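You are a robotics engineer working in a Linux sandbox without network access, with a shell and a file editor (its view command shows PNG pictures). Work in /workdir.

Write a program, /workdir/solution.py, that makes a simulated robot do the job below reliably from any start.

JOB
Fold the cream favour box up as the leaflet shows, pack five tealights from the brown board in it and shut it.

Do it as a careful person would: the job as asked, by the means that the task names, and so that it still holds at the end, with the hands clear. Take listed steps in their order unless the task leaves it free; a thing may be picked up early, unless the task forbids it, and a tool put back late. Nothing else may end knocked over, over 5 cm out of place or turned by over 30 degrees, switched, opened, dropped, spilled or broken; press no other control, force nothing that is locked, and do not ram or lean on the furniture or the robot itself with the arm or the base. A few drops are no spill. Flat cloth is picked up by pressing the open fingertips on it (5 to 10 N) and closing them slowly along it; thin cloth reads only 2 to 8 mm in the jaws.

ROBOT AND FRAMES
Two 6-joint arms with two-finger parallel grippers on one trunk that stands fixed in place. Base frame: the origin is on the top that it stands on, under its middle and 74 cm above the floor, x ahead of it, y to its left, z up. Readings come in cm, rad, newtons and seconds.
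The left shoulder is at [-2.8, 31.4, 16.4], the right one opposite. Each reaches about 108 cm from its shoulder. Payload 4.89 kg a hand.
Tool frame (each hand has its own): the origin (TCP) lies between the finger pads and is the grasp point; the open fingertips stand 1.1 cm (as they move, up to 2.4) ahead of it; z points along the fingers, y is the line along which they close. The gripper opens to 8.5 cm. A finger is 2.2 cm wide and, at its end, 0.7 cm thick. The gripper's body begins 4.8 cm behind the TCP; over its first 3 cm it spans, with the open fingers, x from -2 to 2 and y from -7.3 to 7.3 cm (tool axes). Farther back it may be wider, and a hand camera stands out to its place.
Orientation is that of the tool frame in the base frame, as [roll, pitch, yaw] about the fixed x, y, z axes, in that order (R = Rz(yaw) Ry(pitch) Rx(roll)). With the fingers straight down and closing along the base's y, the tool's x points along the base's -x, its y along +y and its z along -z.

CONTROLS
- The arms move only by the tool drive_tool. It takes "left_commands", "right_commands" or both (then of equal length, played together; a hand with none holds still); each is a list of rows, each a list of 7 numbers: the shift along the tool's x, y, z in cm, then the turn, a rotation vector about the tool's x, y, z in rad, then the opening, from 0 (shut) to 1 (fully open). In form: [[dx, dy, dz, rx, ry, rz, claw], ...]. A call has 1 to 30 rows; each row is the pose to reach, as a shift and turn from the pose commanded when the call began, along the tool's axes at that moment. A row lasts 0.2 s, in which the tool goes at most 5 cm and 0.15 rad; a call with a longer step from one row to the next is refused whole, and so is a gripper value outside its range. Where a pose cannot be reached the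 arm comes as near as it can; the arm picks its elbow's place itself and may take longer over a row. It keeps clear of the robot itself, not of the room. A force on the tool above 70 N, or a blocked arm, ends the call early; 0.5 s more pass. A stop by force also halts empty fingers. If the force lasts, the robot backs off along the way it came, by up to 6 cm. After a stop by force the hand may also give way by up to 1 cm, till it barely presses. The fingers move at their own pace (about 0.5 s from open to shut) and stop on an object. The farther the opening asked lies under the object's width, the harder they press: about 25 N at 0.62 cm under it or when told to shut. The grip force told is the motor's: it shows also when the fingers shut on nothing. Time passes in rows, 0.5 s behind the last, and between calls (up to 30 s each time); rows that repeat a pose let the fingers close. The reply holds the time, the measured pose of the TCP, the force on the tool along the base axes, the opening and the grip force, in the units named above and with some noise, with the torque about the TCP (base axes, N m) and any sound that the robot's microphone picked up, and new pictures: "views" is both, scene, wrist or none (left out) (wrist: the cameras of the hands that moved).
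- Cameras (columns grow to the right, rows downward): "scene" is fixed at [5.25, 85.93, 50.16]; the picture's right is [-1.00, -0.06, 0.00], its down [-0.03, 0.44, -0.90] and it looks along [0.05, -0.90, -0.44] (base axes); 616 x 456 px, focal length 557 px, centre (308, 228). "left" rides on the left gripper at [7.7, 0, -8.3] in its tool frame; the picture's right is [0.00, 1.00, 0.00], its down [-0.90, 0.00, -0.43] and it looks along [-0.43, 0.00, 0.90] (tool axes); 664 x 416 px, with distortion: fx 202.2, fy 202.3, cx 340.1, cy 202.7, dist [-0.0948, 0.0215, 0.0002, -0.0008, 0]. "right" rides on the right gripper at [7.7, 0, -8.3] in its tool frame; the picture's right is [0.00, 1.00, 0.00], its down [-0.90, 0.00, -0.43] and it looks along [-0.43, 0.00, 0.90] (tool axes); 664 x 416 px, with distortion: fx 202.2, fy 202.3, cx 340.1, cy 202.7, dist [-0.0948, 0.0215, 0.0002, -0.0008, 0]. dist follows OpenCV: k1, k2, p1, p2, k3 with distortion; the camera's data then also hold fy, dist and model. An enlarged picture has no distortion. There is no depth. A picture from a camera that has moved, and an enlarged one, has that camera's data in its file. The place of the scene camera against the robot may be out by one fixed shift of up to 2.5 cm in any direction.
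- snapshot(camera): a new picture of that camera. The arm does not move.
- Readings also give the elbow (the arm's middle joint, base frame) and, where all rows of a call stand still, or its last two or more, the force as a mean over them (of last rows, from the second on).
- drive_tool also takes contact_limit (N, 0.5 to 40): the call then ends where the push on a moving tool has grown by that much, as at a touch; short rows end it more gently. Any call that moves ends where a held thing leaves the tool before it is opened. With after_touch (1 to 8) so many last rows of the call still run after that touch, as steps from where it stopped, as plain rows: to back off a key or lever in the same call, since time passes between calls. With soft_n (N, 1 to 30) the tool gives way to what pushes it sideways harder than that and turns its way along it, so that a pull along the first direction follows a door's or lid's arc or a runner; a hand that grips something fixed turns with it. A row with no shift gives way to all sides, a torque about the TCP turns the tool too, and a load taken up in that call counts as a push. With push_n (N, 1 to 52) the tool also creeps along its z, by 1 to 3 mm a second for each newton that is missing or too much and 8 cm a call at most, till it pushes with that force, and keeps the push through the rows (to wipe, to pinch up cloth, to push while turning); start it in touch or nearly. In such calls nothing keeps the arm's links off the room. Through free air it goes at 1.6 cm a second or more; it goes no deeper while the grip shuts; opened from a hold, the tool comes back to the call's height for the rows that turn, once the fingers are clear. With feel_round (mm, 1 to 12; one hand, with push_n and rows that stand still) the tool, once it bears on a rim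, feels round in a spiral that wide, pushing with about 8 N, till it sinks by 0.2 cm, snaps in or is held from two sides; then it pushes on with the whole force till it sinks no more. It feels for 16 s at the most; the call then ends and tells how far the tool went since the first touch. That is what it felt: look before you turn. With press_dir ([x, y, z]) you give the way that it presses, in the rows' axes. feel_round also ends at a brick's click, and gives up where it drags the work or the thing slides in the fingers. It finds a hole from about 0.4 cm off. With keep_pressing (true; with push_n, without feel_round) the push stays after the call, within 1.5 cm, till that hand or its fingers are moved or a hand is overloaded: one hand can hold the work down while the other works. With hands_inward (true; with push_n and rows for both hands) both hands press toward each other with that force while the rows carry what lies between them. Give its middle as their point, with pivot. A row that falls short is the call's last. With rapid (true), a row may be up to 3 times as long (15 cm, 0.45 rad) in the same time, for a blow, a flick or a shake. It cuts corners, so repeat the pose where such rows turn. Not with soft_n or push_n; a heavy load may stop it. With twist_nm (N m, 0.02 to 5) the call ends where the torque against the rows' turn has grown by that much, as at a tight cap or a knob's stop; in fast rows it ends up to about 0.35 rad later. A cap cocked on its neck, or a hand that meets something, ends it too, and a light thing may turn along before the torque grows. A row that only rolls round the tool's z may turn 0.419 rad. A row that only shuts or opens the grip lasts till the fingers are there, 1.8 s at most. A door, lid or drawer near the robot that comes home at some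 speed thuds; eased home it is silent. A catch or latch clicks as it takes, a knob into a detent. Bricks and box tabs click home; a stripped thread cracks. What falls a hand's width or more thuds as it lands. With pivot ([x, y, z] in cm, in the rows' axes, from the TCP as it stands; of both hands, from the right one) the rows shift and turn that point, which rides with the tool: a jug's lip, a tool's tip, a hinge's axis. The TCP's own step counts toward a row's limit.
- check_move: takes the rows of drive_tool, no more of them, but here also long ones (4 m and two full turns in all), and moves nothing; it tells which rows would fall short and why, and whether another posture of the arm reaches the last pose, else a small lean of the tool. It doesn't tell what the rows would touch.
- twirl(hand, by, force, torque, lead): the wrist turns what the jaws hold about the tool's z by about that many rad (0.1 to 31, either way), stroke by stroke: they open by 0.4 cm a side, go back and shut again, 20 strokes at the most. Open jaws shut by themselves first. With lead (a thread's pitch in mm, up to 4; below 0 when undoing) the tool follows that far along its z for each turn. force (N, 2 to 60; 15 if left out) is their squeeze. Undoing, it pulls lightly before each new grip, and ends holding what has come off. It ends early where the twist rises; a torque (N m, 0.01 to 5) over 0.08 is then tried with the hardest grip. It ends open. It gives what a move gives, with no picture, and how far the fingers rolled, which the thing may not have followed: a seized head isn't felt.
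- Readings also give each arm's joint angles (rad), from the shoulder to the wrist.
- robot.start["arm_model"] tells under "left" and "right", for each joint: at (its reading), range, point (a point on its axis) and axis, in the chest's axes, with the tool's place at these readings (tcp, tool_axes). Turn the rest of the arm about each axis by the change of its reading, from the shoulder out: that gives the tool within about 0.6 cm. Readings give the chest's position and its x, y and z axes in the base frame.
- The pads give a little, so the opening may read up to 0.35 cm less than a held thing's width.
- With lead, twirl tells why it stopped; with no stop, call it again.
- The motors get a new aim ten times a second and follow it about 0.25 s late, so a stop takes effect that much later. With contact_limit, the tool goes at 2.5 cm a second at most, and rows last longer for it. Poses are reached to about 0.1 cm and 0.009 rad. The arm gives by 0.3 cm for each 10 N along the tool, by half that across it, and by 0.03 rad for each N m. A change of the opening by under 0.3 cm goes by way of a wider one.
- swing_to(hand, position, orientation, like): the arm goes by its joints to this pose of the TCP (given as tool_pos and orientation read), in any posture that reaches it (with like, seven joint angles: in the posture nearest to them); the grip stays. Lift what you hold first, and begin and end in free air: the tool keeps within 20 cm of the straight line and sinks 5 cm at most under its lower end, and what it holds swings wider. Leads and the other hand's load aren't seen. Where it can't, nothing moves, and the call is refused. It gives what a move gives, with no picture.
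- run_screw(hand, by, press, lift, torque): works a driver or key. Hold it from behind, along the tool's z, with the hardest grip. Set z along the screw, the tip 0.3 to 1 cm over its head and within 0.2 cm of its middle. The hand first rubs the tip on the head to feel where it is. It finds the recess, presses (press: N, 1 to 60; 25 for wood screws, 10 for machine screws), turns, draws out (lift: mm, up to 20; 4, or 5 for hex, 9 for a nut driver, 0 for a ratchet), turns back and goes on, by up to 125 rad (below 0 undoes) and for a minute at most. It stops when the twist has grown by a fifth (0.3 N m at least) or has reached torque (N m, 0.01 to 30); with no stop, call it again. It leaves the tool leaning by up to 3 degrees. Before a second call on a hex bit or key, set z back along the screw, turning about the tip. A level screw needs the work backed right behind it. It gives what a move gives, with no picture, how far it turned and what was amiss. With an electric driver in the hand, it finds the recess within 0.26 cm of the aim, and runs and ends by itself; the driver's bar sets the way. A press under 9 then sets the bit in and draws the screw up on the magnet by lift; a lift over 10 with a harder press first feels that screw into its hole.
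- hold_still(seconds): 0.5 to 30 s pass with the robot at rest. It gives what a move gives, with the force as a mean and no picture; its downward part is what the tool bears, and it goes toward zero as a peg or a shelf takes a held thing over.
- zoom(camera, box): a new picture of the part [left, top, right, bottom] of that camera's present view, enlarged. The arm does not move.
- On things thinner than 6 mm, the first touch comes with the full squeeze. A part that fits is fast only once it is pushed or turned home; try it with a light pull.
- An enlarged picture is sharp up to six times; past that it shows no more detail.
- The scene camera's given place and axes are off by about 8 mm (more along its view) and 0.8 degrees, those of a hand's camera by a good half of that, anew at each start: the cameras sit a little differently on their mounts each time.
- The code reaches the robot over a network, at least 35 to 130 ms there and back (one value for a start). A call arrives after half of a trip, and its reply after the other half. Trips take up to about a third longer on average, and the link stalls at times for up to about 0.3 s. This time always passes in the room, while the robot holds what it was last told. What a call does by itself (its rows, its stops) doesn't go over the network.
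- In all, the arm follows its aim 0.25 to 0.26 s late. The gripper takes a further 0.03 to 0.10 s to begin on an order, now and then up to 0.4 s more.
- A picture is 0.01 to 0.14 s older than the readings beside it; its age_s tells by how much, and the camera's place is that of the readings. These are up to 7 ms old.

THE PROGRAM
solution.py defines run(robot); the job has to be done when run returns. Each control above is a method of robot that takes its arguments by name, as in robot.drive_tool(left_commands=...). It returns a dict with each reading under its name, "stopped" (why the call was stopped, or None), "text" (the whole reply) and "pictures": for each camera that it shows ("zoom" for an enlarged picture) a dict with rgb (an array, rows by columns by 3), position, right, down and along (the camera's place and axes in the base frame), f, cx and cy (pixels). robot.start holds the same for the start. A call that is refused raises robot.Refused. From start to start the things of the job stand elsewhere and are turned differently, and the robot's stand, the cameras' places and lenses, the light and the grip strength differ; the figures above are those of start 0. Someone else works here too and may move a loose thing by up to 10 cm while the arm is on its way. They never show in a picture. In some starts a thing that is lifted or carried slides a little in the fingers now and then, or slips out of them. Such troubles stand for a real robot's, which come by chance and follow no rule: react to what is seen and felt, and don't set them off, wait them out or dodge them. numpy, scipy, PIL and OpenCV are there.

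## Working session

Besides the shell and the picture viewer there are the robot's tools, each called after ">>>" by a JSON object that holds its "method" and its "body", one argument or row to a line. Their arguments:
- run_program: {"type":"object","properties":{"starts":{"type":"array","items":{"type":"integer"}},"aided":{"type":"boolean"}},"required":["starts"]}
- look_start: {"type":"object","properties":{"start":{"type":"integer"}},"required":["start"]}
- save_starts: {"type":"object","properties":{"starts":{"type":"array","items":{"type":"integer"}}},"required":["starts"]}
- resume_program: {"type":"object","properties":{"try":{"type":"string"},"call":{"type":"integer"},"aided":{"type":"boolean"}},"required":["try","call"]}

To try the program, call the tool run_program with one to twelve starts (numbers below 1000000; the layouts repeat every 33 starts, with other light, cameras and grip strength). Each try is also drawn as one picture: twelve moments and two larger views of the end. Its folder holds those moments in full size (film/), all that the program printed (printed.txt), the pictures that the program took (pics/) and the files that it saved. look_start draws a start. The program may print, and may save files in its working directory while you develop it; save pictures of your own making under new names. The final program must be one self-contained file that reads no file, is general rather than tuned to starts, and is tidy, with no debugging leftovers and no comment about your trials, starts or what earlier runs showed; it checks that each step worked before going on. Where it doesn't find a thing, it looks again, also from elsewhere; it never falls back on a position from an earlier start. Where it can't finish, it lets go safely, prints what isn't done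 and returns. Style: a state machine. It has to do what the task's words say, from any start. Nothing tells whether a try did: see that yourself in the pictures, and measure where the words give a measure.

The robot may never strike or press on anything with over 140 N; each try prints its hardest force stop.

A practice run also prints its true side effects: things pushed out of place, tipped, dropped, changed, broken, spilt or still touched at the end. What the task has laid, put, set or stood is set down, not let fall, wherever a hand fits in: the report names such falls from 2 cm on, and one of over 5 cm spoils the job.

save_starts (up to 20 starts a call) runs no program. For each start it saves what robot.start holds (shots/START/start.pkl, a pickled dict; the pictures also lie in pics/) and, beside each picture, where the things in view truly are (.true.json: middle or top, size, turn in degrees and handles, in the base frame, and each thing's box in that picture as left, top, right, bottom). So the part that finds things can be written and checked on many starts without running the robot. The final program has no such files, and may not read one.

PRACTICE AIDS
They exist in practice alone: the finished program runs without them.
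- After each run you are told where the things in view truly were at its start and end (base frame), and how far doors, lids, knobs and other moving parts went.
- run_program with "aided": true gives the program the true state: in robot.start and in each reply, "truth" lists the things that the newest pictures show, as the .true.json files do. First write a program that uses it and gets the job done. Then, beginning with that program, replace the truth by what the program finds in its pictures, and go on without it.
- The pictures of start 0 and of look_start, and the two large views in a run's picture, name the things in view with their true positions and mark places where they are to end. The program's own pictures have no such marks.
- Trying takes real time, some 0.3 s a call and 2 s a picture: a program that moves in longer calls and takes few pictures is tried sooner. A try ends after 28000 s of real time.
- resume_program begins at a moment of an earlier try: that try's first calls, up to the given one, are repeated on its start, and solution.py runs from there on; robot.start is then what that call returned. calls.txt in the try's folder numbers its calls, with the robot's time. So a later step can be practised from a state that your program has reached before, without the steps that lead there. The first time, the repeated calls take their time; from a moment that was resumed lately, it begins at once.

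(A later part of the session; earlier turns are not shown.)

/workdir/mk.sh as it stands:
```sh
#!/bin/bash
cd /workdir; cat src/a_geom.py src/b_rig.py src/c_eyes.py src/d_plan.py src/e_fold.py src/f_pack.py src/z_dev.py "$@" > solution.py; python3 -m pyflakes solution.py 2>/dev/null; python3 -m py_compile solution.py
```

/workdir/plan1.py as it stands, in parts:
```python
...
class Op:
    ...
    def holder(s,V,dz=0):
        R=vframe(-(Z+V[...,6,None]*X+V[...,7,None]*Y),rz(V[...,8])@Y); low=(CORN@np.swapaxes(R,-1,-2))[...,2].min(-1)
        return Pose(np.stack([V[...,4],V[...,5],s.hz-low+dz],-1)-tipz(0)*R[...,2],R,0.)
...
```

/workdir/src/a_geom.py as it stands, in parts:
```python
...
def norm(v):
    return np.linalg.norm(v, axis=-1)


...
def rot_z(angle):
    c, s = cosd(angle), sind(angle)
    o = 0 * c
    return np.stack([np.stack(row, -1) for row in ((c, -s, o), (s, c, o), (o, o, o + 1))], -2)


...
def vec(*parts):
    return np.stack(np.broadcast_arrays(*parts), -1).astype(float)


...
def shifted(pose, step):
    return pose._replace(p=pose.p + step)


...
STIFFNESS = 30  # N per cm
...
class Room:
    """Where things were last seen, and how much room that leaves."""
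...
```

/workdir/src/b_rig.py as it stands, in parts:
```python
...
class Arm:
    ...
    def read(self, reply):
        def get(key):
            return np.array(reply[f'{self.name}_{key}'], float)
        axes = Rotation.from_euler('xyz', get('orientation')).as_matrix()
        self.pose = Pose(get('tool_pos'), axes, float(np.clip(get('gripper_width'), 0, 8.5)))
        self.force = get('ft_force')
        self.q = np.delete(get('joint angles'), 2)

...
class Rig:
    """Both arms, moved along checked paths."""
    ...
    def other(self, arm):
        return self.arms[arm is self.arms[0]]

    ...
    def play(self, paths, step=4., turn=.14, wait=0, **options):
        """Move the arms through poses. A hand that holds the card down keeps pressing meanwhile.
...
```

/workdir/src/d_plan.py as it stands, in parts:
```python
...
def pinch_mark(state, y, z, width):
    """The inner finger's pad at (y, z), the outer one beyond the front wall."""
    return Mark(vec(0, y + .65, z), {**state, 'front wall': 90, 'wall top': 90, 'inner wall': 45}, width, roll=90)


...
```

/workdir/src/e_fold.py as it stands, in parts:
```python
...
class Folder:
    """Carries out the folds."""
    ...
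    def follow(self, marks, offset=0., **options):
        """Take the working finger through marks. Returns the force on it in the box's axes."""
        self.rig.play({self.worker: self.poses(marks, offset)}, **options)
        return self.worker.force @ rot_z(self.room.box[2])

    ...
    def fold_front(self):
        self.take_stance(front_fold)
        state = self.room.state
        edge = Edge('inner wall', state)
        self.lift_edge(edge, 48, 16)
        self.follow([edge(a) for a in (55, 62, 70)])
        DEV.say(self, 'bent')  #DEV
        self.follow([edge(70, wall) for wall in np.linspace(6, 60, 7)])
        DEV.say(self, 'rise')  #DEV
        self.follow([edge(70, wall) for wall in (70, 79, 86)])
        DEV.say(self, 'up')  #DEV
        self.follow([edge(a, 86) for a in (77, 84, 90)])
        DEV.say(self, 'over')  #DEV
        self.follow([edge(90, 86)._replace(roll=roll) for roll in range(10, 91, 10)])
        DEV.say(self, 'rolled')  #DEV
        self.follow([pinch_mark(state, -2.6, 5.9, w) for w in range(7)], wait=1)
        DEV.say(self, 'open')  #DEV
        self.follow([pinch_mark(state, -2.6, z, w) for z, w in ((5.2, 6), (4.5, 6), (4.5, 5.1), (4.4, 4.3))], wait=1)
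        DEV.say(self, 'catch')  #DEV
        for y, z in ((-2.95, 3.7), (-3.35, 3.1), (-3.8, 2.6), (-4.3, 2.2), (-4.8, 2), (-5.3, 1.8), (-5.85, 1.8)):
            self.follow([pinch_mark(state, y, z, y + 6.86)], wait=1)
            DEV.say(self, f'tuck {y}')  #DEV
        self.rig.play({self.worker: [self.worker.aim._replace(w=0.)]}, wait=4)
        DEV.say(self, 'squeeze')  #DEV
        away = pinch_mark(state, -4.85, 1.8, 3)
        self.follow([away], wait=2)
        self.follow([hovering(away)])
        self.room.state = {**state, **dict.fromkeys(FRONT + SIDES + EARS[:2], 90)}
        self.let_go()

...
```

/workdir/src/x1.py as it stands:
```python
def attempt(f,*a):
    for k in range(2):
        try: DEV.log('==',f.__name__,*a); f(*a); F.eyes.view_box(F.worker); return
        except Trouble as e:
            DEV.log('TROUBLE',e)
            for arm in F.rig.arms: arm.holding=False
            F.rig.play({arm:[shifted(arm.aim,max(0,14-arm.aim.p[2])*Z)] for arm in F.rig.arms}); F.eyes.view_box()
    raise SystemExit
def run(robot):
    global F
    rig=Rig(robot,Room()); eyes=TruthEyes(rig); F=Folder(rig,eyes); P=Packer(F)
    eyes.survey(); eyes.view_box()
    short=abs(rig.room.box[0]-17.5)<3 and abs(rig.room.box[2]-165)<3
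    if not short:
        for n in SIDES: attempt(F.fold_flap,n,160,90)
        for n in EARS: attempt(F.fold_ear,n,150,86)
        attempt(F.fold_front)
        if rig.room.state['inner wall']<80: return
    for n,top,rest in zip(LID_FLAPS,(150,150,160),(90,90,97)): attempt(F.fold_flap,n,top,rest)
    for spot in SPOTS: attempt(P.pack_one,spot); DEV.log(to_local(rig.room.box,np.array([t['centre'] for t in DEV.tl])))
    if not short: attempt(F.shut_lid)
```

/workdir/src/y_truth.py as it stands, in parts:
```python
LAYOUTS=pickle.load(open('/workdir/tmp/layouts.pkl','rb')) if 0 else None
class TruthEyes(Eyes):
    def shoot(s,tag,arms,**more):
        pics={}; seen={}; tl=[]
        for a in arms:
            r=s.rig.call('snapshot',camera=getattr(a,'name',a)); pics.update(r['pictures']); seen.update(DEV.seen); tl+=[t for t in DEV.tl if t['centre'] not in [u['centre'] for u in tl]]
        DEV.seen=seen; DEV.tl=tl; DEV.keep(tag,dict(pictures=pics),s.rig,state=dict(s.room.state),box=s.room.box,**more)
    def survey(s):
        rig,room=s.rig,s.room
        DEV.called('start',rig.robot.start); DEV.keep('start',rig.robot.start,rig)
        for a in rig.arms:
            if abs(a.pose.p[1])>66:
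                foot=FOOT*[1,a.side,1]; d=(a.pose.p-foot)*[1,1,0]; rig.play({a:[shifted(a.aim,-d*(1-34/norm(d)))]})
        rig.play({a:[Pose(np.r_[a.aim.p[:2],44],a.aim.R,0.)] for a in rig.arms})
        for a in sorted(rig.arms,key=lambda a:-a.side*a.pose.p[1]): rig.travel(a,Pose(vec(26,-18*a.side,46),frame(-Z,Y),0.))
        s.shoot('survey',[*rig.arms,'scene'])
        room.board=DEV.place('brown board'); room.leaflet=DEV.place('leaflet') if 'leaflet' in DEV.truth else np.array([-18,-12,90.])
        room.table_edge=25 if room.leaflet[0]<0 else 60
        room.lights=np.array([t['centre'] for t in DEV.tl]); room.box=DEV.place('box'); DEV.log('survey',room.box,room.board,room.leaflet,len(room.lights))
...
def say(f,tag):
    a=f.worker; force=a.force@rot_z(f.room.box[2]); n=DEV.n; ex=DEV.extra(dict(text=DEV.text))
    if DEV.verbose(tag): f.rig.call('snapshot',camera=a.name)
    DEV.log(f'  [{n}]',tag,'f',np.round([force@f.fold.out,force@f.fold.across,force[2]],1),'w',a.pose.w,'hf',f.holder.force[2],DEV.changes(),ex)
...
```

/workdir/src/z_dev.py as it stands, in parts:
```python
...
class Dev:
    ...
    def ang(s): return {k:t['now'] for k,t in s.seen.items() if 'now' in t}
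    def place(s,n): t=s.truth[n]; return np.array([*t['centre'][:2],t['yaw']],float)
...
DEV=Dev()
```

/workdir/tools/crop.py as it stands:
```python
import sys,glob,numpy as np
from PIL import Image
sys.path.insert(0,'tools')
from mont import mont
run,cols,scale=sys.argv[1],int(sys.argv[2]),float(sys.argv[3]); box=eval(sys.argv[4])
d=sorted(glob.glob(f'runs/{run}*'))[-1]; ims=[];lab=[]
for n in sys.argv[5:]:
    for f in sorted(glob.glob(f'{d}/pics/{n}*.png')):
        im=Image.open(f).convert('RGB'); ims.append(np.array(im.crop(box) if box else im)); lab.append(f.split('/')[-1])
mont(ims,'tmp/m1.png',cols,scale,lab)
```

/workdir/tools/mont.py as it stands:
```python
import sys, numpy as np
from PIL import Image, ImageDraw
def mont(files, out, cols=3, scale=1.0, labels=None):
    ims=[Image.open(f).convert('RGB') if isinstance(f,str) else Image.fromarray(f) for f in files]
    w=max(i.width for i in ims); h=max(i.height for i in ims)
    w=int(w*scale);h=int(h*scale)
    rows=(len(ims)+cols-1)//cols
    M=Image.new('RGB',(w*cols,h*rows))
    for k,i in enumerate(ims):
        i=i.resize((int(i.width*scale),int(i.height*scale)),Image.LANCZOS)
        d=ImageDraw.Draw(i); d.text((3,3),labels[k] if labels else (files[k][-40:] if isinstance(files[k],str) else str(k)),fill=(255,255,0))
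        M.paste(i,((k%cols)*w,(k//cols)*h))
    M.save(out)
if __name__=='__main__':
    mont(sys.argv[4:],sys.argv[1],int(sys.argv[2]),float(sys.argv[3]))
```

>>> {"method": "run_program", "body": {
  "starts": [11,2,14],
  "aided": true
}}

```text
start 11: the program ran to its end; ended at 475 s after 238 calls; force stops 1, the hardest at 70 N; side effects: none; picture: runs/034_start11/film.png
truly, at the start (base frame, cm): cream favour box middle [13.4, 22.5, 0.2], turned 3.0 degrees; tealight middle [6.8, -24.2, 1.9], turned -127.0 degrees; cream favour box inside top [13.4, 22.6, 0.3], turned 3.0 degrees; tealight middle [9.9, -15.7, 1.9], turned -144.0 degrees; tealight middle [21.9, -29.6, 1.9], turned -76.0 degrees; tealight middle [24.9, -21.1, 1.9], turned -93.0 degrees; box leaflet middle [47.9, 2.0, 13.3], turned -90.0 degrees; cream favour box right front ear middle [25.2, 13.9, 0.2], turned to -0.0 degrees (shut 90.0, open 0.0); brown board middle [15.9, -22.6, 0.5], turned -110.0 degrees; cream favour box inner wall middle [14.3, 7.2, 0.2], turned to 0.0 degrees (shut 90.0, open 0.0); cream favour box wall top middle [14.1, 10.2, 0.2], turned to -0.0 degrees (shut 90.0, open 0.0); cream favour box right side middle [24.7, 23.1, 0.2], turned to -0.0 degrees (shut 90.0, open 0.0)
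truly, at the end (base frame, cm): cream favour box middle [12.8, 10.3, 0.2], turned 49.0 degrees; tealight middle [6.8, -24.2, 1.9], turned -127.0 degrees; cream favour box inside top [12.7, 10.4, 0.3], turned 49.0 degrees; tealight middle [9.9, -15.7, 1.9], turned -144.0 degrees; tealight middle [21.9, -29.6, 1.9], turned -76.0 degrees; tealight middle [24.9, -21.1, 1.9], turned -93.0 degrees; tealight middle [15.9, -22.6, 1.9], turned -110.0 degrees; cream favour box inner wall middle [18.5, 5.3, 6.4], turned to 38.6 degrees (shut 90.0, open 0.0); cream favour box left back ear middle [4.1, 10.3, 2.8], turned to 85.7 degrees (shut 90.0, open 0.0); cream favour box left side middle [7.1, 3.8, 2.8], turned to 90.9 degrees (shut 90.0, open 0.0); cream favour box right back ear middle [11.7, 18.8, 2.8], turned to 88.7 degrees (shut 90.0, open 0.0); cream favour box left front ear middle [13.9, 1.8, 2.8], turned to 89.5 degrees (shut 90.0, open 0.0); cream favour box wall top middle [20.3, 3.8, 4.6], turned to 56.7 degrees (shut 90.0, open 0.0); cream favour box right side middle [18.5, 16.8, 2.8], turned to 89.7 degrees (shut 90.0, open 0.0); cream favour box front wall middle [19.1, 4.8, 2.2], turned to 51.0 degrees (shut 90.0, open 0.0); cream favour box right front ear middle [21.4, 10.4, 2.8], turned to 87.0 degrees (shut 90.0, open 0.0)
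truly, parts that move: cream favour box right front ear turns from 90 (shut) to 0 (open) degrees: -0 at the start, -62.6 to 104.8 on the way, 87 at the end; cream favour box inner wall turns from 90 (shut) to 0 (open) degrees: 0 at the start, 0 to 68.9 on the way, 38.6 at the end; cream favour box wall top turns from 90 (shut) to 0 (open) degrees: -0 at the start, -0 to 98.4 on the way, 56.7 at the end; cream favour box right side turns from 90 (shut) to 0 (open) degrees: -0 at the start, -0 to 156 on the way, 89.7 at the end; cream favour box back wall turns from 90 (shut) to 0 (open) degrees: -0 at the start, -0.3 to 6.1 on the way, 0 at the end; cream favour box right back ear turns from 90 (shut) to 0 (open) degrees: 0 at the start, -62.6 to 150.5 on the way, 88.7 at the end; cream favour box front wall turns from 90 (shut) to 0 (open) degrees: -0 at the start, -20.2 to 90.5 on the way, 51 at the end; cream favour box left side turns from 90 (shut) to 0 (open) degrees: -0 at the start, -0 to 153.1 on the way, 90.9 at the end

start 2: the program crashed; ended at 6 s after 6 calls; force stops 0; side effects: none; picture: runs/034_start2/film.png
truly, at the start (base frame, cm): cream favour box middle [16.7, 24.6, 0.2], turned 165.0 degrees; cream favour box inside top [16.7, 24.4, 0.3], turned 165.0 degrees; tealight middle [18.5, -24.4, 1.9], turned -58.0 degrees; tealight middle [18.9, -15.4, 1.9], turned -75.0 degrees; box leaflet middle [43.8, 15.7, 13.3], turned -104.0 degrees; cream favour box left back ear middle [25.3, 12.8, 0.2], turned to 0.0 degrees (shut 90.0, open 0.0); cream favour box left side middle [27.7, 21.7, 0.2], turned to -0.0 degrees (shut 90.0, open 0.0)
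truly, at the end (base frame, cm): cream favour box middle [16.7, 24.6, 0.2], turned 165.0 degrees; tealight middle [2.9, -14.8, 1.9], turned -126.0 degrees; cream favour box inside top [16.7, 24.4, 0.3], turned 165.0 degrees; tealight middle [18.5, -24.4, 1.9], turned -58.0 degrees; tealight middle [2.6, -23.8, 1.9], turned -109.0 degrees; tealight middle [18.9, -15.4, 1.9], turned -75.0 degrees; tealight middle [10.7, -19.6, 1.9], turned -92.0 degrees; box leaflet middle [43.8, 15.7, 13.3], turned -104.0 degrees
truly, parts that move: cream favour box left back ear turns from 90 (shut) to 0 (open) degrees: 0 at the start, 0 to 0 on the way, 0 at the end; cream favour box left side turns from 90 (shut) to 0 (open) degrees: -0 at the start, -0 to -0 on the way, -0 at the end
Traceback (most recent call last):
  File "solution.py", line 1086, in run
    eyes.survey(); eyes.view_box()
    ~~~~~~~~~~~^^
  File "solution.py", line 1054, in survey
    room.board=DEV.place('brown board'); room.leaflet=DEV.place('leaflet') if 'leaflet' in DEV.truth else np.array([-18,-12,90.])
               ~~~~~~~~~^^^^^^^^^^^^^^^
  File "solution.py", line 1032, in place
    def place(s,n): t=s.truth[n]; return np.array([*t['centre'][:2],t['yaw']],float)
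                      ~~~~~~~^^^
KeyError: 'brown board'

start 14: the program crashed; ended at 7 s after 6 calls; force stops 0; side effects: none; picture: runs/034_start14/film.png
truly, at the start (base frame, cm): cream favour box middle [17.9, -19.0, 0.2], turned -3.0 degrees; tealight middle [8.1, 26.5, 1.9], turned 113.0 degrees; cream favour box inside top [17.9, -18.9, 0.3], turned -3.0 degrees; tealight middle [23.8, 23.5, 1.9], turned 62.0 degrees; tealight middle [15.1, 20.6, 1.9], turned 79.0 degrees; tealight middle [6.4, 17.7, 1.9], turned 96.0 degrees; tealight middle [22.1, 14.7, 1.9], turned 45.0 degrees; cream favour box right lid wing middle [29.1, -1.2, 0.2], turned to 0.0 degrees (shut 90.0, open 0.0); cream favour box right back ear middle [29.7, -10.4, 0.2], turned to 0.0 degrees (shut 90.0, open 0.0); cream favour box right side middle [29.2, -19.7, 0.2], turned to -0.0 degrees (shut 90.0, open 0.0); cream favour box lid middle [18.9, -0.9, 0.2], turned to -0.0 degrees (shut 90.0, open 0.0); cream favour box lid flap middle [19.4, 7.4, 0.2], turned to 0.0 degrees (shut 90.0, open 0.0); cream favour box back wall middle [18.4, -9.7, 0.2], turned to -0.0 degrees (shut 90.0, open 0.0); large taped parcel middle [30.0, 83.0, 9.0], turned 178.0 degrees; cream favour box right front ear middle [28.6, -28.9, 0.2], turned to -0.0 degrees (shut 90.0, open 0.0)
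truly, at the end (base frame, cm): cream favour box middle [17.9, -19.0, 0.2], turned -3.0 degrees; tealight middle [8.1, 26.5, 1.9], turned 113.0 degrees; cream favour box inside top [17.9, -18.9, 0.3], turned -3.0 degrees; tealight middle [23.8, 23.5, 1.9], turned 62.0 degrees; tealight middle [15.1, 20.6, 1.9], turned 79.0 degrees; tealight middle [6.4, 17.7, 1.9], turned 96.0 degrees; tealight middle [22.1, 14.7, 1.9], turned 45.0 degrees
truly, parts that move: cream favour box right lid wing turns from 90 (shut) to 0 (open) degrees: 0 at the start, 0 to 0 on the way, 0 at the end; cream favour box right back ear turns from 90 (shut) to 0 (open) degrees: 0 at the start, 0 to 0 on the way, 0 at the end; cream favour box right side turns from 90 (shut) to 0 (open) degrees: -0 at the start, -0 to -0 on the way, -0 at the end; cream favour box lid turns from 90 (shut) to 0 (open) degrees: -0 at the start, -0 to -0 on the way, -0 at the end; cream favour box lid flap turns from 90 (shut) to 0 (open) degrees: 0 at the start, 0 to 0 on the way, 0 at the end; cream favour box back wall turns from 90 (shut) to 0 (open) degrees: -0 at the start, -0 to -0 on the way, -0 at the end; cream favour box right front ear turns from 90 (shut) to 0 (open) degrees: -0 at the start, -0 to -0 on the way, -0 at the end
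Traceback (most recent call last):
  File "solution.py", line 1086, in run
    eyes.survey(); eyes.view_box()
    ~~~~~~~~~~~^^
  File "solution.py", line 1054, in survey
    room.board=DEV.place('brown board'); room.leaflet=DEV.place('leaflet') if 'leaflet' in DEV.truth else np.array([-18,-12,90.])
               ~~~~~~~~~^^^^^^^^^^^^^^^
  File "solution.py", line 1032, in place
    def place(s,n): t=s.truth[n]; return np.array([*t['centre'][:2],t['yaw']],float)
                      ~~~~~~~^^^
KeyError: 'brown board'
```

```bash
cd /workdir; cat runs/034_start11/log.txt | cut -c1-230; ls runs/034_start2 runs/034_start2/pics; cat runs/034_start2/calls.txt | cut -c1-200; python3 tools/mont.py tmp/m1.png 3 .8 runs/034_start2/pics/00[1-9]*.png runs/034_start14/pics/00[1-9]*.png
```

```text
survey [13.4 22.5  3. ] [  15.9  -22.6 -110. ] [ 47.9   2.  -90. ] 5
[10] t=14.0 view right [13.4 22.5  3. ] 
== fold_flap left side 160 90
 plan -1.6 1 [-5.   -2.01 -0.96  1.44  1.86  1.05  0.6  -0.58 77.68]
 plan moved 2.3 [21.44 17.22  4.88]
 shift right 2.9 [13.4 22.5  3. ] -> [21.44 17.22  4.88]
   stop: stopped in row 4 (right hand): the held thing left the tool; the commanded pose is now the measured one | 
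[21] t=43.1 view right [20.8 18.   7. ] 
 plan 2.4 1 [ -3.11  -8.14  17.8    0.4    6.02   0.37   0.29   0.21 -67.39]
   stop: stopped in row 1 (left hand): the force on the tool changed by as much as was asked; the commanded pose now li | 
 touch -0.10182552538581313 [0.  1.  0.7]
  [34] preload f [10.8 -0.1  4.4] w 0.0 hf 33.3  
  [35] stroke 1 f [11.2  2.   2.9] w 0.0 hf 31.7  
  [36] rest f [0.  0.1 0.2] w 0.0 hf 31.8 left side=10.5 
  [38] stroke 2 f [10.7  0.8  7. ] w 0.0 hf 32.7 left side=50.4 
  [41] over f [1.7 0.5 7.2] w 0.0 hf 32.2 left side=153.1 left front ear=-53.0 left back ear=-53.0 
[48] t=100.4 view right [21. 18.  8.] left side=90.6 left back ear=-27.9 left front ear=-27.9
== fold_flap right side 160 90
 plan 1.3 -1 [ 5.   -2.   -1.08  0.48  1.04 -0.31 -0.12 -0.3  70.1 ]
 plan moved 2.3 [15.89 12.84 27.93]
 shift right 2.7 [21. 18.  8.] -> [15.89 12.84 27.93]
[59] t=130.5 view right [15.8 12.8 28. ] 
 plan 2.4 1 [ -1.15  -9.97 -10.93   1.55  -1.82   1.62  -0.51   0.09 -38.83]
   stop: stopped in row 1 (left hand): the force on the tool changed by as much as was asked; the commanded pose now li | 
 touch -0.046638107276246066 [-0.2 -0.7  0.6]
  [72] preload f [16.7 -0.7  0.3] w 0.03 hf 35.0 left side=87.0 
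  [73] stroke 1 f [ 9.1 -2.7  2.8] w 0.03 hf 34.3  
  [74] rest f [ 0.3 -1.1  0.3] w 0.03 hf 35.5 right side=13.4 
  [76] stroke 2 f [4.3 1.2 1.4] w 0.03 hf 36.1 right side=56.5 
  [79] over f [ 4.1 -0.2  5.3] w 0.03 hf 34.4 right side=156.0 right front ear=-62.6 right back ear=-62.6 
[86] t=189.9 view right [15.8 12.7 28. ] right side=92.3 right back ear=-33.9 right front ear=-33.9
== fold_ear left front ear 150 86
 plan -1.1 1 [  0.    16.37  25.     0.     2.12   5.31  -0.02  -0.02 -99.79]
 plan moved 2.3 [17.52 10.21 47.68]
 shift left 3.0 [15.8 12.7 28. ] -> [17.52 10.21 47.68]
[96] t=219.2 view left [17.5 10.3 47. ] 
 plan 2.5 1 [  0.    -7.38  15.49   3.29  -4.93   9.4    0.2   -0.21 -67.24]
   stop: stopped in row 1 (left hand): the force on the tool changed by as much as was asked; the commanded pose now li | 
 touch -0.0746453008929413 [ 0.4 -0.6  1. ]
  [107] over f [ 0.8  0.2 -1.4] w 0.03 hf 38.7 left front ear=161.7 back wall=1.9 left side=83.4 front wall=-4.7 
[114] t=254.9 view right [17.6 11.1 51. ] left front ear=96.2
== fold_ear right front ear 150 86
 plan 2.5 1 [   0.      5.93   -7.06    2.49   -0.41    3.02   -0.15    0.05 -105.02]
   stop: stopped in row 1 (left hand): the force on the tool changed by as much as was asked; the commanded pose now li | 
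 touch -0.03946777428033177 [ 0.3 -0.5 -0.8]
   stop: stopped in row 17 (left hand): the force on the tool passed its limit at 70 N (the readings are from after the | 
TROUBLE stopped in row 17 (left hand): the force on the tool passed its limit at 70 N (the readings are from after the stop); the commanded pose is now the measured one
[129] t=287.6 view right [16.   9.3 43. ] left side=85.8 right front ear=-3.0 front wall=-1.8
== fold_ear right front ear 150 86
 plan 2.5 1 [   0.     -3.06   -1.88    2.35   -2.5     6.01   -0.12    0.15 -162.15]
   stop: stopped in row 1 (left hand): the force on the tool changed by as much as was asked; the commanded pose now li | 
 touch -0.07043448360491378 [-1.1  0.3  1.2]
  [141] over f [ 26.7 -37.2  23.1] w 0.03 hf 43.0 right front ear=60.8 back wall=4.3 left side=91.2 front wall=-14.0 wall top=9.5 right side=98.9 left back ear=-23.5 inner wall=2.0 
[148] t=328.8 view right [13.1 10.5 45. ] right side=92.4 right front ear=32.8 back wall=0.8 front wall=-3.2 wall top=1.1
== fold_ear left back ear 150 86
 plan 2.3 -1 [  0.    13.13 -23.24   2.88   5.41  -4.38  -0.17  -0.12 168.45]
   stop: stopped in row 1 (right hand): the force on the tool changed by as much as was asked; the commanded pose now l | 
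 touch -0.06700263699043219 [0.7 0.3 0.9]
  [160] over f [0.1 0.4 0.7] w 0.0 hf 29.4 left back ear=145.4 left side=82.5 front wall=0.0 
[167] t=371.9 view left [13.1 10.6 46. ] left back ear=85.9 front wall=-3.1
== fold_ear right back ear 150 86
 plan 2.4 -1 [  0.    -7.06 -21.56   3.64  -2.64  -7.47   0.31  -0.52 113.56]
   stop: stopped in row 1 (right hand): the force on the tool changed by as much as was asked; the commanded pose now l | 
 touch -0.027082811419980368 [0.4 0.4 1.8]
  [179] over f [ 0.4  0.1 -0.6] w 0.0 hf 35.4 right back ear=149.9 front wall=0.1 right side=84.9 
[186] t=413.4 view left [12.8 10.2 49. ] right back ear=88.8 right side=82.7 front wall=-3.1
== fold_front
 plan 2.3 1 [  0.79  -2.46  -8.82   4.     1.58   4.49  -0.34   0.32 180.  ]
   stop: stopped in row 1 (left hand): the force on the tool changed by as much as was asked; the commanded pose now li | 
 touch -0.11709319441467358 [0.  0.2 2.5]
  [197] preload f [12.1 -0.5  3.1] w 0.03 hf 36.1  
  [198] stroke 1 f [ 6.3 -2.8  2.4] w 0.03 hf 35.7  
  [199] rest f [-0.1 -1.1  0.2] w 0.03 hf 36.1 wall top=13.2 front wall=-0.1 
  [201] stroke 2 f [ 5.6 -1.   3.1] w 0.03 hf 35.4 inner wall=14.8 wall top=37.2 front wall=1.9 
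  [203] bent f [ 3.6 -0.6  2. ] w 0.03 hf 36.8 wall top=48.9 front wall=4.2 
  [205] rise f [ 2.  -0.1  2.5] w 0.03 hf 35.8 inner wall=13.2 front wall=62.2 right front ear=74.8 right side=63.0 
  [207] up f [1.3 2.5 2.6] w 0.03 hf 35.4 front wall=87.6 right front ear=104.8 right side=71.1 
  [209] over f [-0.8  1.8  6. ] w 0.03 hf 35.8 inner wall=18.1 wall top=62.8 front wall=89.4 right front ear=102.6 right side=82.7 
  [211] rolled f [ 0.1 -0.9  2. ] w 0.03 hf 35.2 inner wall=12.9 wall top=68.8 right front ear=89.4 right side=87.3 
  [213] open f [-0.6 -0.5  1.4] w 6.09 hf 35.1 wall top=79.3 front wall=84.9 
  [215] catch f [-0.8 -0.7  1.6] w 4.32 hf 35.8 wall top=88.2 inner wall=19.1 front wall=90.1 left front ear=94.2 right side=89.4 
  [217] tuck -2.95 f [-0.2  1.1  2.7] w 3.92 hf 35.1 wall top=96.0 inner wall=20.8 
  [219] tuck -3.35 f [ 0.4 -0.7  6.3] w 3.56 hf 35.9 wall top=98.4 inner wall=27.9 
  [221] tuck -3.8 f [1.3 0.9 6.9] w 3.12 hf 35.9 inner wall=37.7 left front ear=92.5 
  [223] tuck -4.3 f [2.7 0.5 7.7] w 2.55 hf 35.1 inner wall=50.5 
  [225] tuck -4.8 f [ 1.6 -0.5 10.3] w 2.11 hf 35.3 inner wall=59.1 
  [227] tuck -5.3 f [-1.5  1.1 16.6] w 2.04 hf 34.7 inner wall=62.2 left front ear=90.5 
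  [229] tuck -5.85 f [-10.6  -0.2  14.7] w 1.96 hf 34.5 wall top=93.7 inner wall=67.4 
  [231] squeeze f [-9.7 -1.4 15.1] w 1.94 hf 34.1  
[239] t=474.8 view right [12.8 10.3 49. ] inner wall=38.6 left side=90.9 wall top=56.7 front wall=51.0 right front ear=87.0
runs/034_start2:
calls.txt
film
film.png
log.txt
pics
printed.txt
solution.py
v001.pkl
v002.pkl

runs/034_start2/pics:
000_left.json
000_left.png
000_right.json
000_right.png
000_scene.json
000_scene.png
005_left.json
005_left.png
006_right.json
006_right.png
007_scene.json
007_scene.png
1 1.7 s drive_tool
2 4.1 s drive_tool
3 5.9 s drive_tool
4 6.0 s snapshot
5 6.1 s snapshot
6 6.2 s snapshot
```

View /workdir/tmp/m1.png

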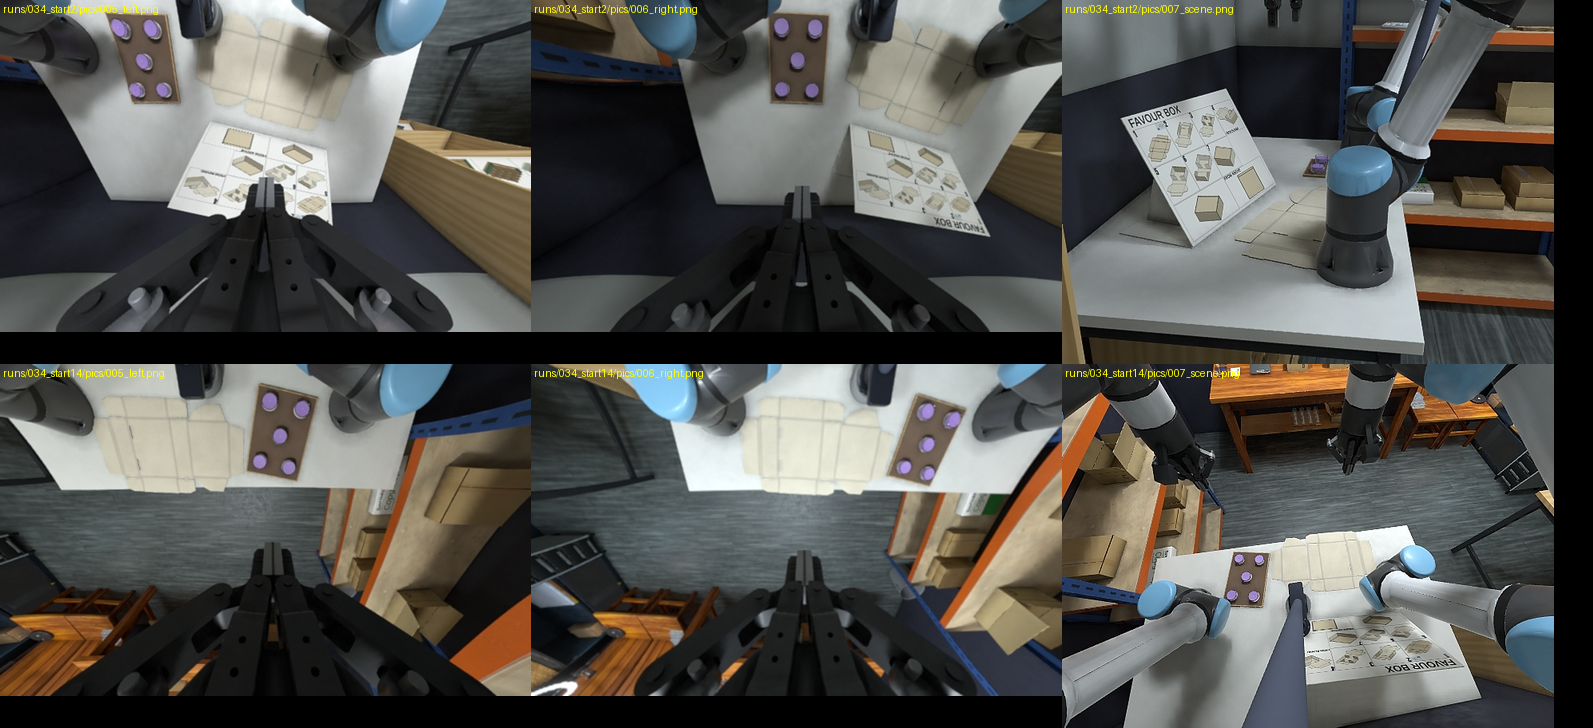

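```bash
cd /workdir; ls runs/034_start11/pics/*.png | tail -22 | xargs -n1 basename | tr '\n' ' '; python3 tools/crop.py 034_start11 3 1.6 "(170,130,500,350)" 209 211 213 217 223 229 233 239 240; cat runs/034_start11/printed.txt | tail -5
```

```text
220_left.png 222_left.png 229_left.png 230_right.png 235_right.png 237_right.png 239_right.png 241_right.png 243_right.png 245_right.png 247_right.png 250_right.png 252_right.png 254_right.png 256_right.png 258_right.png 260_right.png 262_right.png 264_right.png 266_right.png 268_right.png 276_right.png 
```

View /workdir/tmp/m1.png

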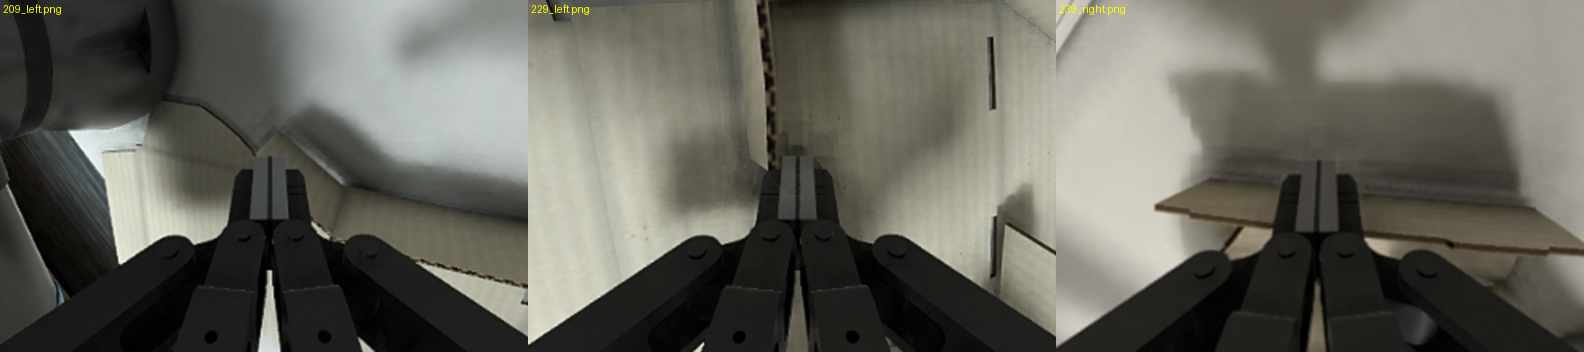

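```bash
cd /workdir; python3 tools/crop.py 034_start11 3 1.25 "(130,40,550,340)" 252 256 260 264 268 276
```

```text
(no output)
```

View /workdir/tmp/m1.png

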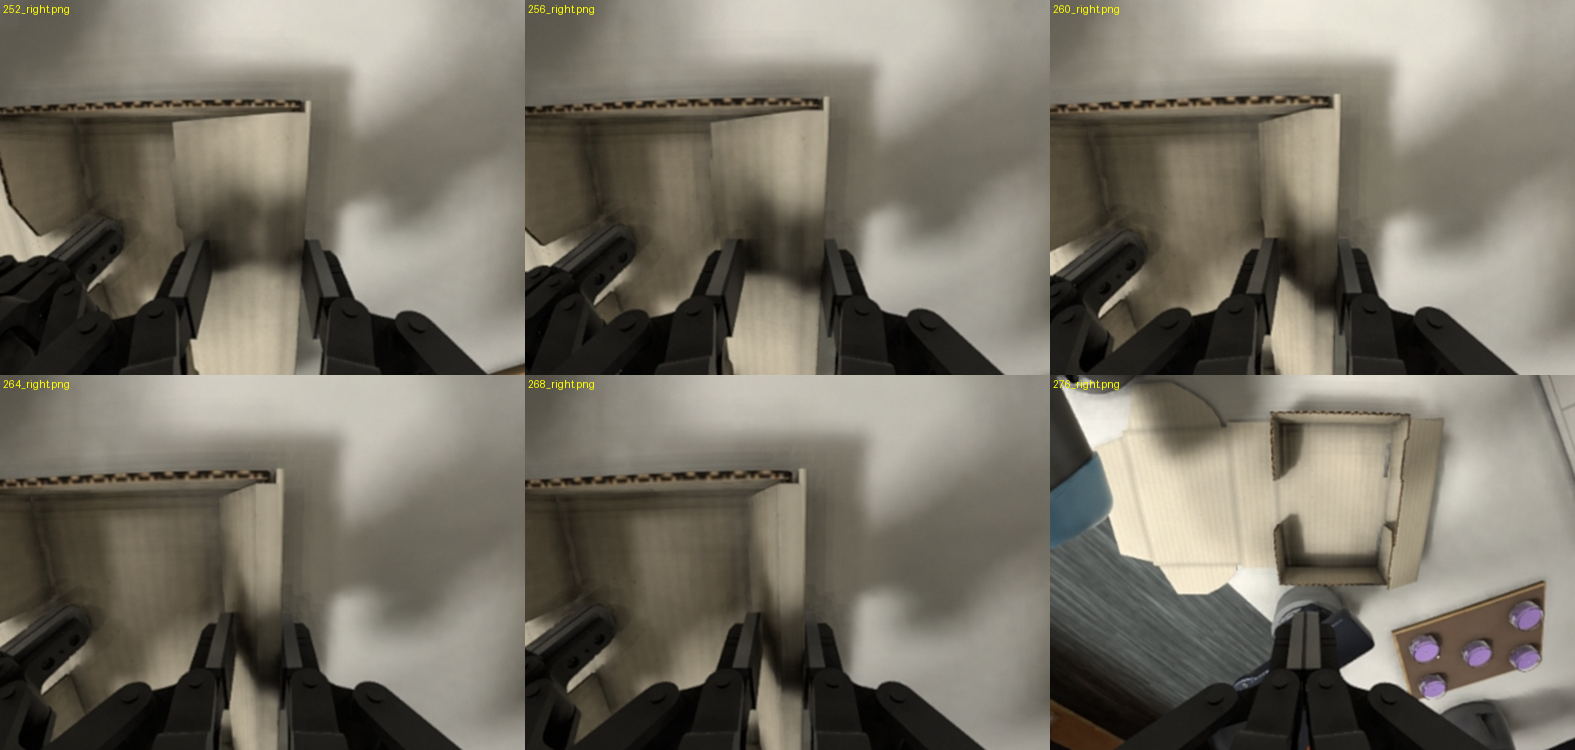

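```bash
cd /workdir; python3 - <<'EOF'
import pickle,numpy as np
L=pickle.load(open('tmp/layouts.pkl','rb'))
rows=[[round(float(v),1) for k in('box','board','lf') for v in (*L[n][k][0][:2],L[n][k][1])] for n in range(33)]
s=open('src/y_truth.py').read().split('\n',1)[1]
s='LAYOUTS=np.array(%s).reshape(-1,3,3)\n'%rows+s
s=s.replace("room.board=DEV.place('brown board'); room.leaflet=DEV.place('leaflet') if 'leaflet' in DEV.truth else np.array([-18,-12,90.])","DEV.layout=norm(LAYOUTS[:,0]-DEV.place('box')).argmin(); _,room.board,room.leaflet=LAYOUTS[DEV.layout]")
s=s.replace("vec(26,-18*a.side,46)","vec(22,-18*a.side,46)")
s+='''
def resumed(robot,layout,make_fold,stance,worker,state={}):
    global F
    rig=Rig(robot,Room()); room=rig.room; eyes=TruthEyes(rig); F=Folder(rig,eyes); _,room.board,room.leaflet=LAYOUTS[layout]; room.table_edge=25 if room.leaflet[0]<0 else 60
    eyes.shoot('resume',rig.arms); room.box=DEV.place('box'); room.state={**DEV.ang(),**state}
    if make_fold:
        F.fold,F.stance,F.worker=make_fold(room.state),np.array(stance),rig.arms[worker]; F.holder=rig.other(F.worker); F.holder.holding=True
        F.holder.aim=shifted(F.holder.aim._replace(w=0.),-F.holder.force/STIFFNESS*[.5,.5,1])
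    return F
'''
open('src/y_truth.py','w').write(s)
s=open('src/x1.py').read()
s=s.replace("    global F\n","    global F\n    if robot.start['time']>1: return later(robot)\n").replace("short=abs(rig.room.box[0]-17.5)<3 and abs(rig.room.box[2]-165)<3","short=DEV.layout==2").replace("n,160,90","n,146,84")
open('src/x1.py','w').write(s)
EOF
cat > src/x2.py <<'EOF'
def later(robot):
    F=resumed(robot,11,front_fold,[0.79,-2.46,-8.82,3.99,1.58,4.49,-0.34,0.32,180],1); st=F.room.state; a=F.worker
    def go(*ps,w=None):
        F.follow([pinch_mark(st,y,z,y+6.86) for y,z in ps],wait=1)
        if w is not None: F.rig.play({a:[a.aim._replace(w=w)]},wait=3)
        DEV.say(F,f'tuck {ps[-1]} {w}')
    go((-2.95,3.7),(-3.35,3.1),(-3.8,2.6),(-4.3,2.2))
    go((-4.8,2.2)); go((-5.3,2.45)); go((-5.85,2.7)); go((-5.85,2.9),w=0)
    go((-4.2,2.4)); go((-4.2,1.2)); go((-4.6,1.0)); go((-5.2,1.2)); go((-5.85,1.4),w=0)
    F.rig.play({a:[shifted(a.aim,.4*Z)]},wait=2); DEV.say(F,'lift')
    F.rig.play({a:[shifted(a.aim,-.5*rot_z(F.room.box[2])@Y)]},wait=2); DEV.say(F,'out')
    go((-4,2)); go((-3,2))
EOF
./mk.sh src/y_truth.py src/x1.py src/x2.py
```

```text
(no output)
```

>>> {"method": "resume_program", "body": {
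  "try": "034_start11",
  "call": 216,
  "aided": true
}}

```text
start 11: the program ran to its end; ended at 472 s after 32 calls; force stops 0; side effects: favour is still touched; favour back is still touched; picture: runs/035_start11/film.png
truly, at the start (base frame, cm): cream favour box middle [13.4, 22.5, 0.2], turned 3.0 degrees; tealight middle [6.8, -24.2, 1.9], turned -127.0 degrees; cream favour box inside top [13.4, 22.6, 0.3], turned 3.0 degrees; tealight middle [9.9, -15.7, 1.9], turned -144.0 degrees; tealight middle [21.9, -29.6, 1.9], turned -76.0 degrees; tealight middle [24.9, -21.1, 1.9], turned -93.0 degrees; box leaflet middle [47.9, 2.0, 13.3], turned -90.0 degrees; cream favour box right front ear middle [25.2, 13.9, 0.2], turned to -0.0 degrees (shut 90.0, open 0.0); brown board middle [15.9, -22.6, 0.5], turned -110.0 degrees; cream favour box inner wall middle [14.3, 7.2, 0.2], turned to 0.0 degrees (shut 90.0, open 0.0); cream favour box wall top middle [14.1, 10.2, 0.2], turned to -0.0 degrees (shut 90.0, open 0.0); cream favour box right side middle [24.7, 23.1, 0.2], turned to -0.0 degrees (shut 90.0, open 0.0)
truly, at the end (base frame, cm): cream favour box middle [18.1, 10.7, 0.2], turned 29.0 degrees; tealight middle [6.8, -24.2, 1.9], turned -127.0 degrees; cream favour box inside top [18.0, 10.8, 0.3], turned 29.0 degrees; tealight middle [9.9, -15.7, 1.9], turned -144.0 degrees; tealight middle [21.9, -29.6, 1.9], turned -76.0 degrees; tealight middle [24.9, -21.1, 1.9], turned -93.0 degrees; tealight middle [15.9, -22.6, 1.9], turned -110.0 degrees; cream favour box left back ear middle [5.1, 13.7, 2.8], turned to -25.7 degrees (shut 90.0, open 0.0); cream favour box back wall middle [13.5, 18.8, 0.2], turned to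 0.3 degrees (shut 90.0, open 0.0); cream favour box front wall middle [22.6, 2.5, 0.2], turned to -0.2 degrees (shut 90.0, open 0.0); cream favour box left side middle [10.6, 6.5, 2.8], turned to 92.4 degrees (shut 90.0, open 0.0); cream favour box wall top middle [24.1, -0.1, 0.2], turned to -0.1 degrees (shut 90.0, open 0.0); cream favour box inner wall middle [25.5, -2.7, 0.2], turned to 0.2 degrees (shut 90.0, open 0.0); cream favour box right front ear middle [32.5, 8.1, 0.2], turned to 0.4 degrees (shut 90.0, open 0.0); cream favour box right side middle [28.0, 16.2, 0.2], turned to 1.0 degrees (shut 90.0, open 0.0); cream favour box lid middle [9.2, 26.5, 0.2], turned to -0.1 degrees (shut 90.0, open 0.0)
truly, parts that move: cream favour box right front ear turns from 90 (shut) to 0 (open) degrees: -0 at the start, -0 to 0.7 on the way, 0.4 at the end; cream favour box inner wall turns from 90 (shut) to 0 (open) degrees: 0 at the start, 0 to 0.3 on the way, 0.2 at the end; cream favour box wall top turns from 90 (shut) to 0 (open) degrees: -0 at the start, -0.1 to -0 on the way, -0.1 at the end; cream favour box right side turns from 90 (shut) to 0 (open) degrees: -0 at the start, -0 to 1.3 on the way, 1 at the end; cream favour box back wall turns from 90 (shut) to 0 (open) degrees: -0 at the start, -0.3 to 0.4 on the way, 0.3 at the end; cream favour box right back ear turns from 90 (shut) to 0 (open) degrees: 0 at the start, 0 to 0.3 on the way, 0.2 at the end; cream favour box front wall turns from 90 (shut) to 0 (open) degrees: -0 at the start, -0.3 to 0.4 on the way, -0.2 at the end; cream favour box left side turns from 90 (shut) to 0 (open) degrees: -0 at the start, -0 to 156 on the way, 92.4 at the end
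```

```bash
cd /workdir; cat $(ls -d runs/* | tail -1)/log.txt | cut -c1-230
```

```text
  [3] tuck (-4.3, 2.2) None f [-1.2 -0.4  0.2] w 2.58 hf 35.7 left back ear=-25.7 left side=92.4 left front ear=-27.2 
  [5] tuck (-4.8, 2.2) None f [-1.  -0.4  0.3] w 2.04 hf 35.2  
  [7] tuck (-5.3, 2.45) None f [ 0.7 -0.   0.5] w 1.55 hf 34.5  
  [9] tuck (-5.85, 2.7) None f [-0.1 -0.2 -0.5] w 1.02 hf 35.8  
  [12] tuck (-5.85, 2.9) 0 f [ 0.5  0.4 -1. ] w 0.01 hf 35.1  
  [14] tuck (-4.2, 2.4) None f [-0.1 -0.5 -0.8] w 2.71 hf 35.1  
  [16] tuck (-4.2, 1.2) None f [0.1 0.5 0.2] w 2.71 hf 34.6  
  [18] tuck (-4.6, 1.0) None f [-0.2  0.  -0.1] w 2.27 hf 35.1  
  [20] tuck (-5.2, 1.2) None f [0.  0.  0.5] w 1.69 hf 35.2  
  [23] tuck (-5.85, 1.4) 0 f [ 0.3  0.3 -0.3] w 0.01 hf 34.9  
  [25] lift f [-0.4  0.   0.1] w 0.01 hf 34.5  
  [27] out f [ 0.2  0.1 -0.6] w 0.01 hf 35.0  
  [29] tuck (-4, 2) None f [-0.4  0.1  0.2] w 2.91 hf 35.3  
  [31] tuck (-3, 2) None f [ 0.1  0.  -1. ] w 3.91 hf 34.7  
```

```bash
cd /workdir; python3 - <<'EOF'
s=open('src/e_fold.py').read()
a=s.index("        for y, z in ((-2.95"); b=s.index("        away = pinch_mark")
s=s[:a]+"        DEV.tuck(self, state)  #DEV\n"+s[b:]
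open('src/e_fold.py','w').write(s)
s=open('src/x1.py').read()
s=s.replace("    if not short:\n","    if DEV.layout in(1,3): attempt(F.fold_front); return\n    if not short:\n")
open('src/x1.py','w').write(s)
EOF
cat > src/x2.py <<'EOF'
def tuck(F,st):
    a=F.worker
    def go(*ps,w=None):
        F.follow([pinch_mark(st,y,z,y+6.86) for y,z in ps],wait=1)
        if w is not None: F.rig.play({a:[a.aim._replace(w=w)]},wait=3)
        DEV.say(F,f'tuck {ps[-1]} {w}')
    def A(): go((-4.8,2.2)); go((-5.3,2.45)); go((-5.85,2.7)); go((-5.85,2.9),w=0)
    def B(): go((-4.2,1.2)); go((-4.6,1.0)); go((-5.2,1.2)); go((-5.85,1.4),w=0)
    def C():
        F.rig.play({a:[shifted(a.aim,.4*Z)]},wait=2); DEV.say(F,'lift')
        if a.pose.w>1.3: F.rig.play({a:[shifted(a.aim,-.5*rot_z(F.room.box[2])@Y)]},wait=2); DEV.say(F,'out')
    go((-2.95,3.7),(-3.35,3.1),(-3.8,2.6),(-4.3,2.2))
    for v in (A,B) if DEV.layout in(1,11) else (B,A):
        v()
        if a.pose.w>1.3: C()
        go((-4.3,2.2))
        if DEV.last['wall top']+DEV.last['inner wall']>170: break
DEV.tuck=tuck
EOF
./mk.sh src/y_truth.py src/x1.py src/x2.py
```

```text
(no output)
```

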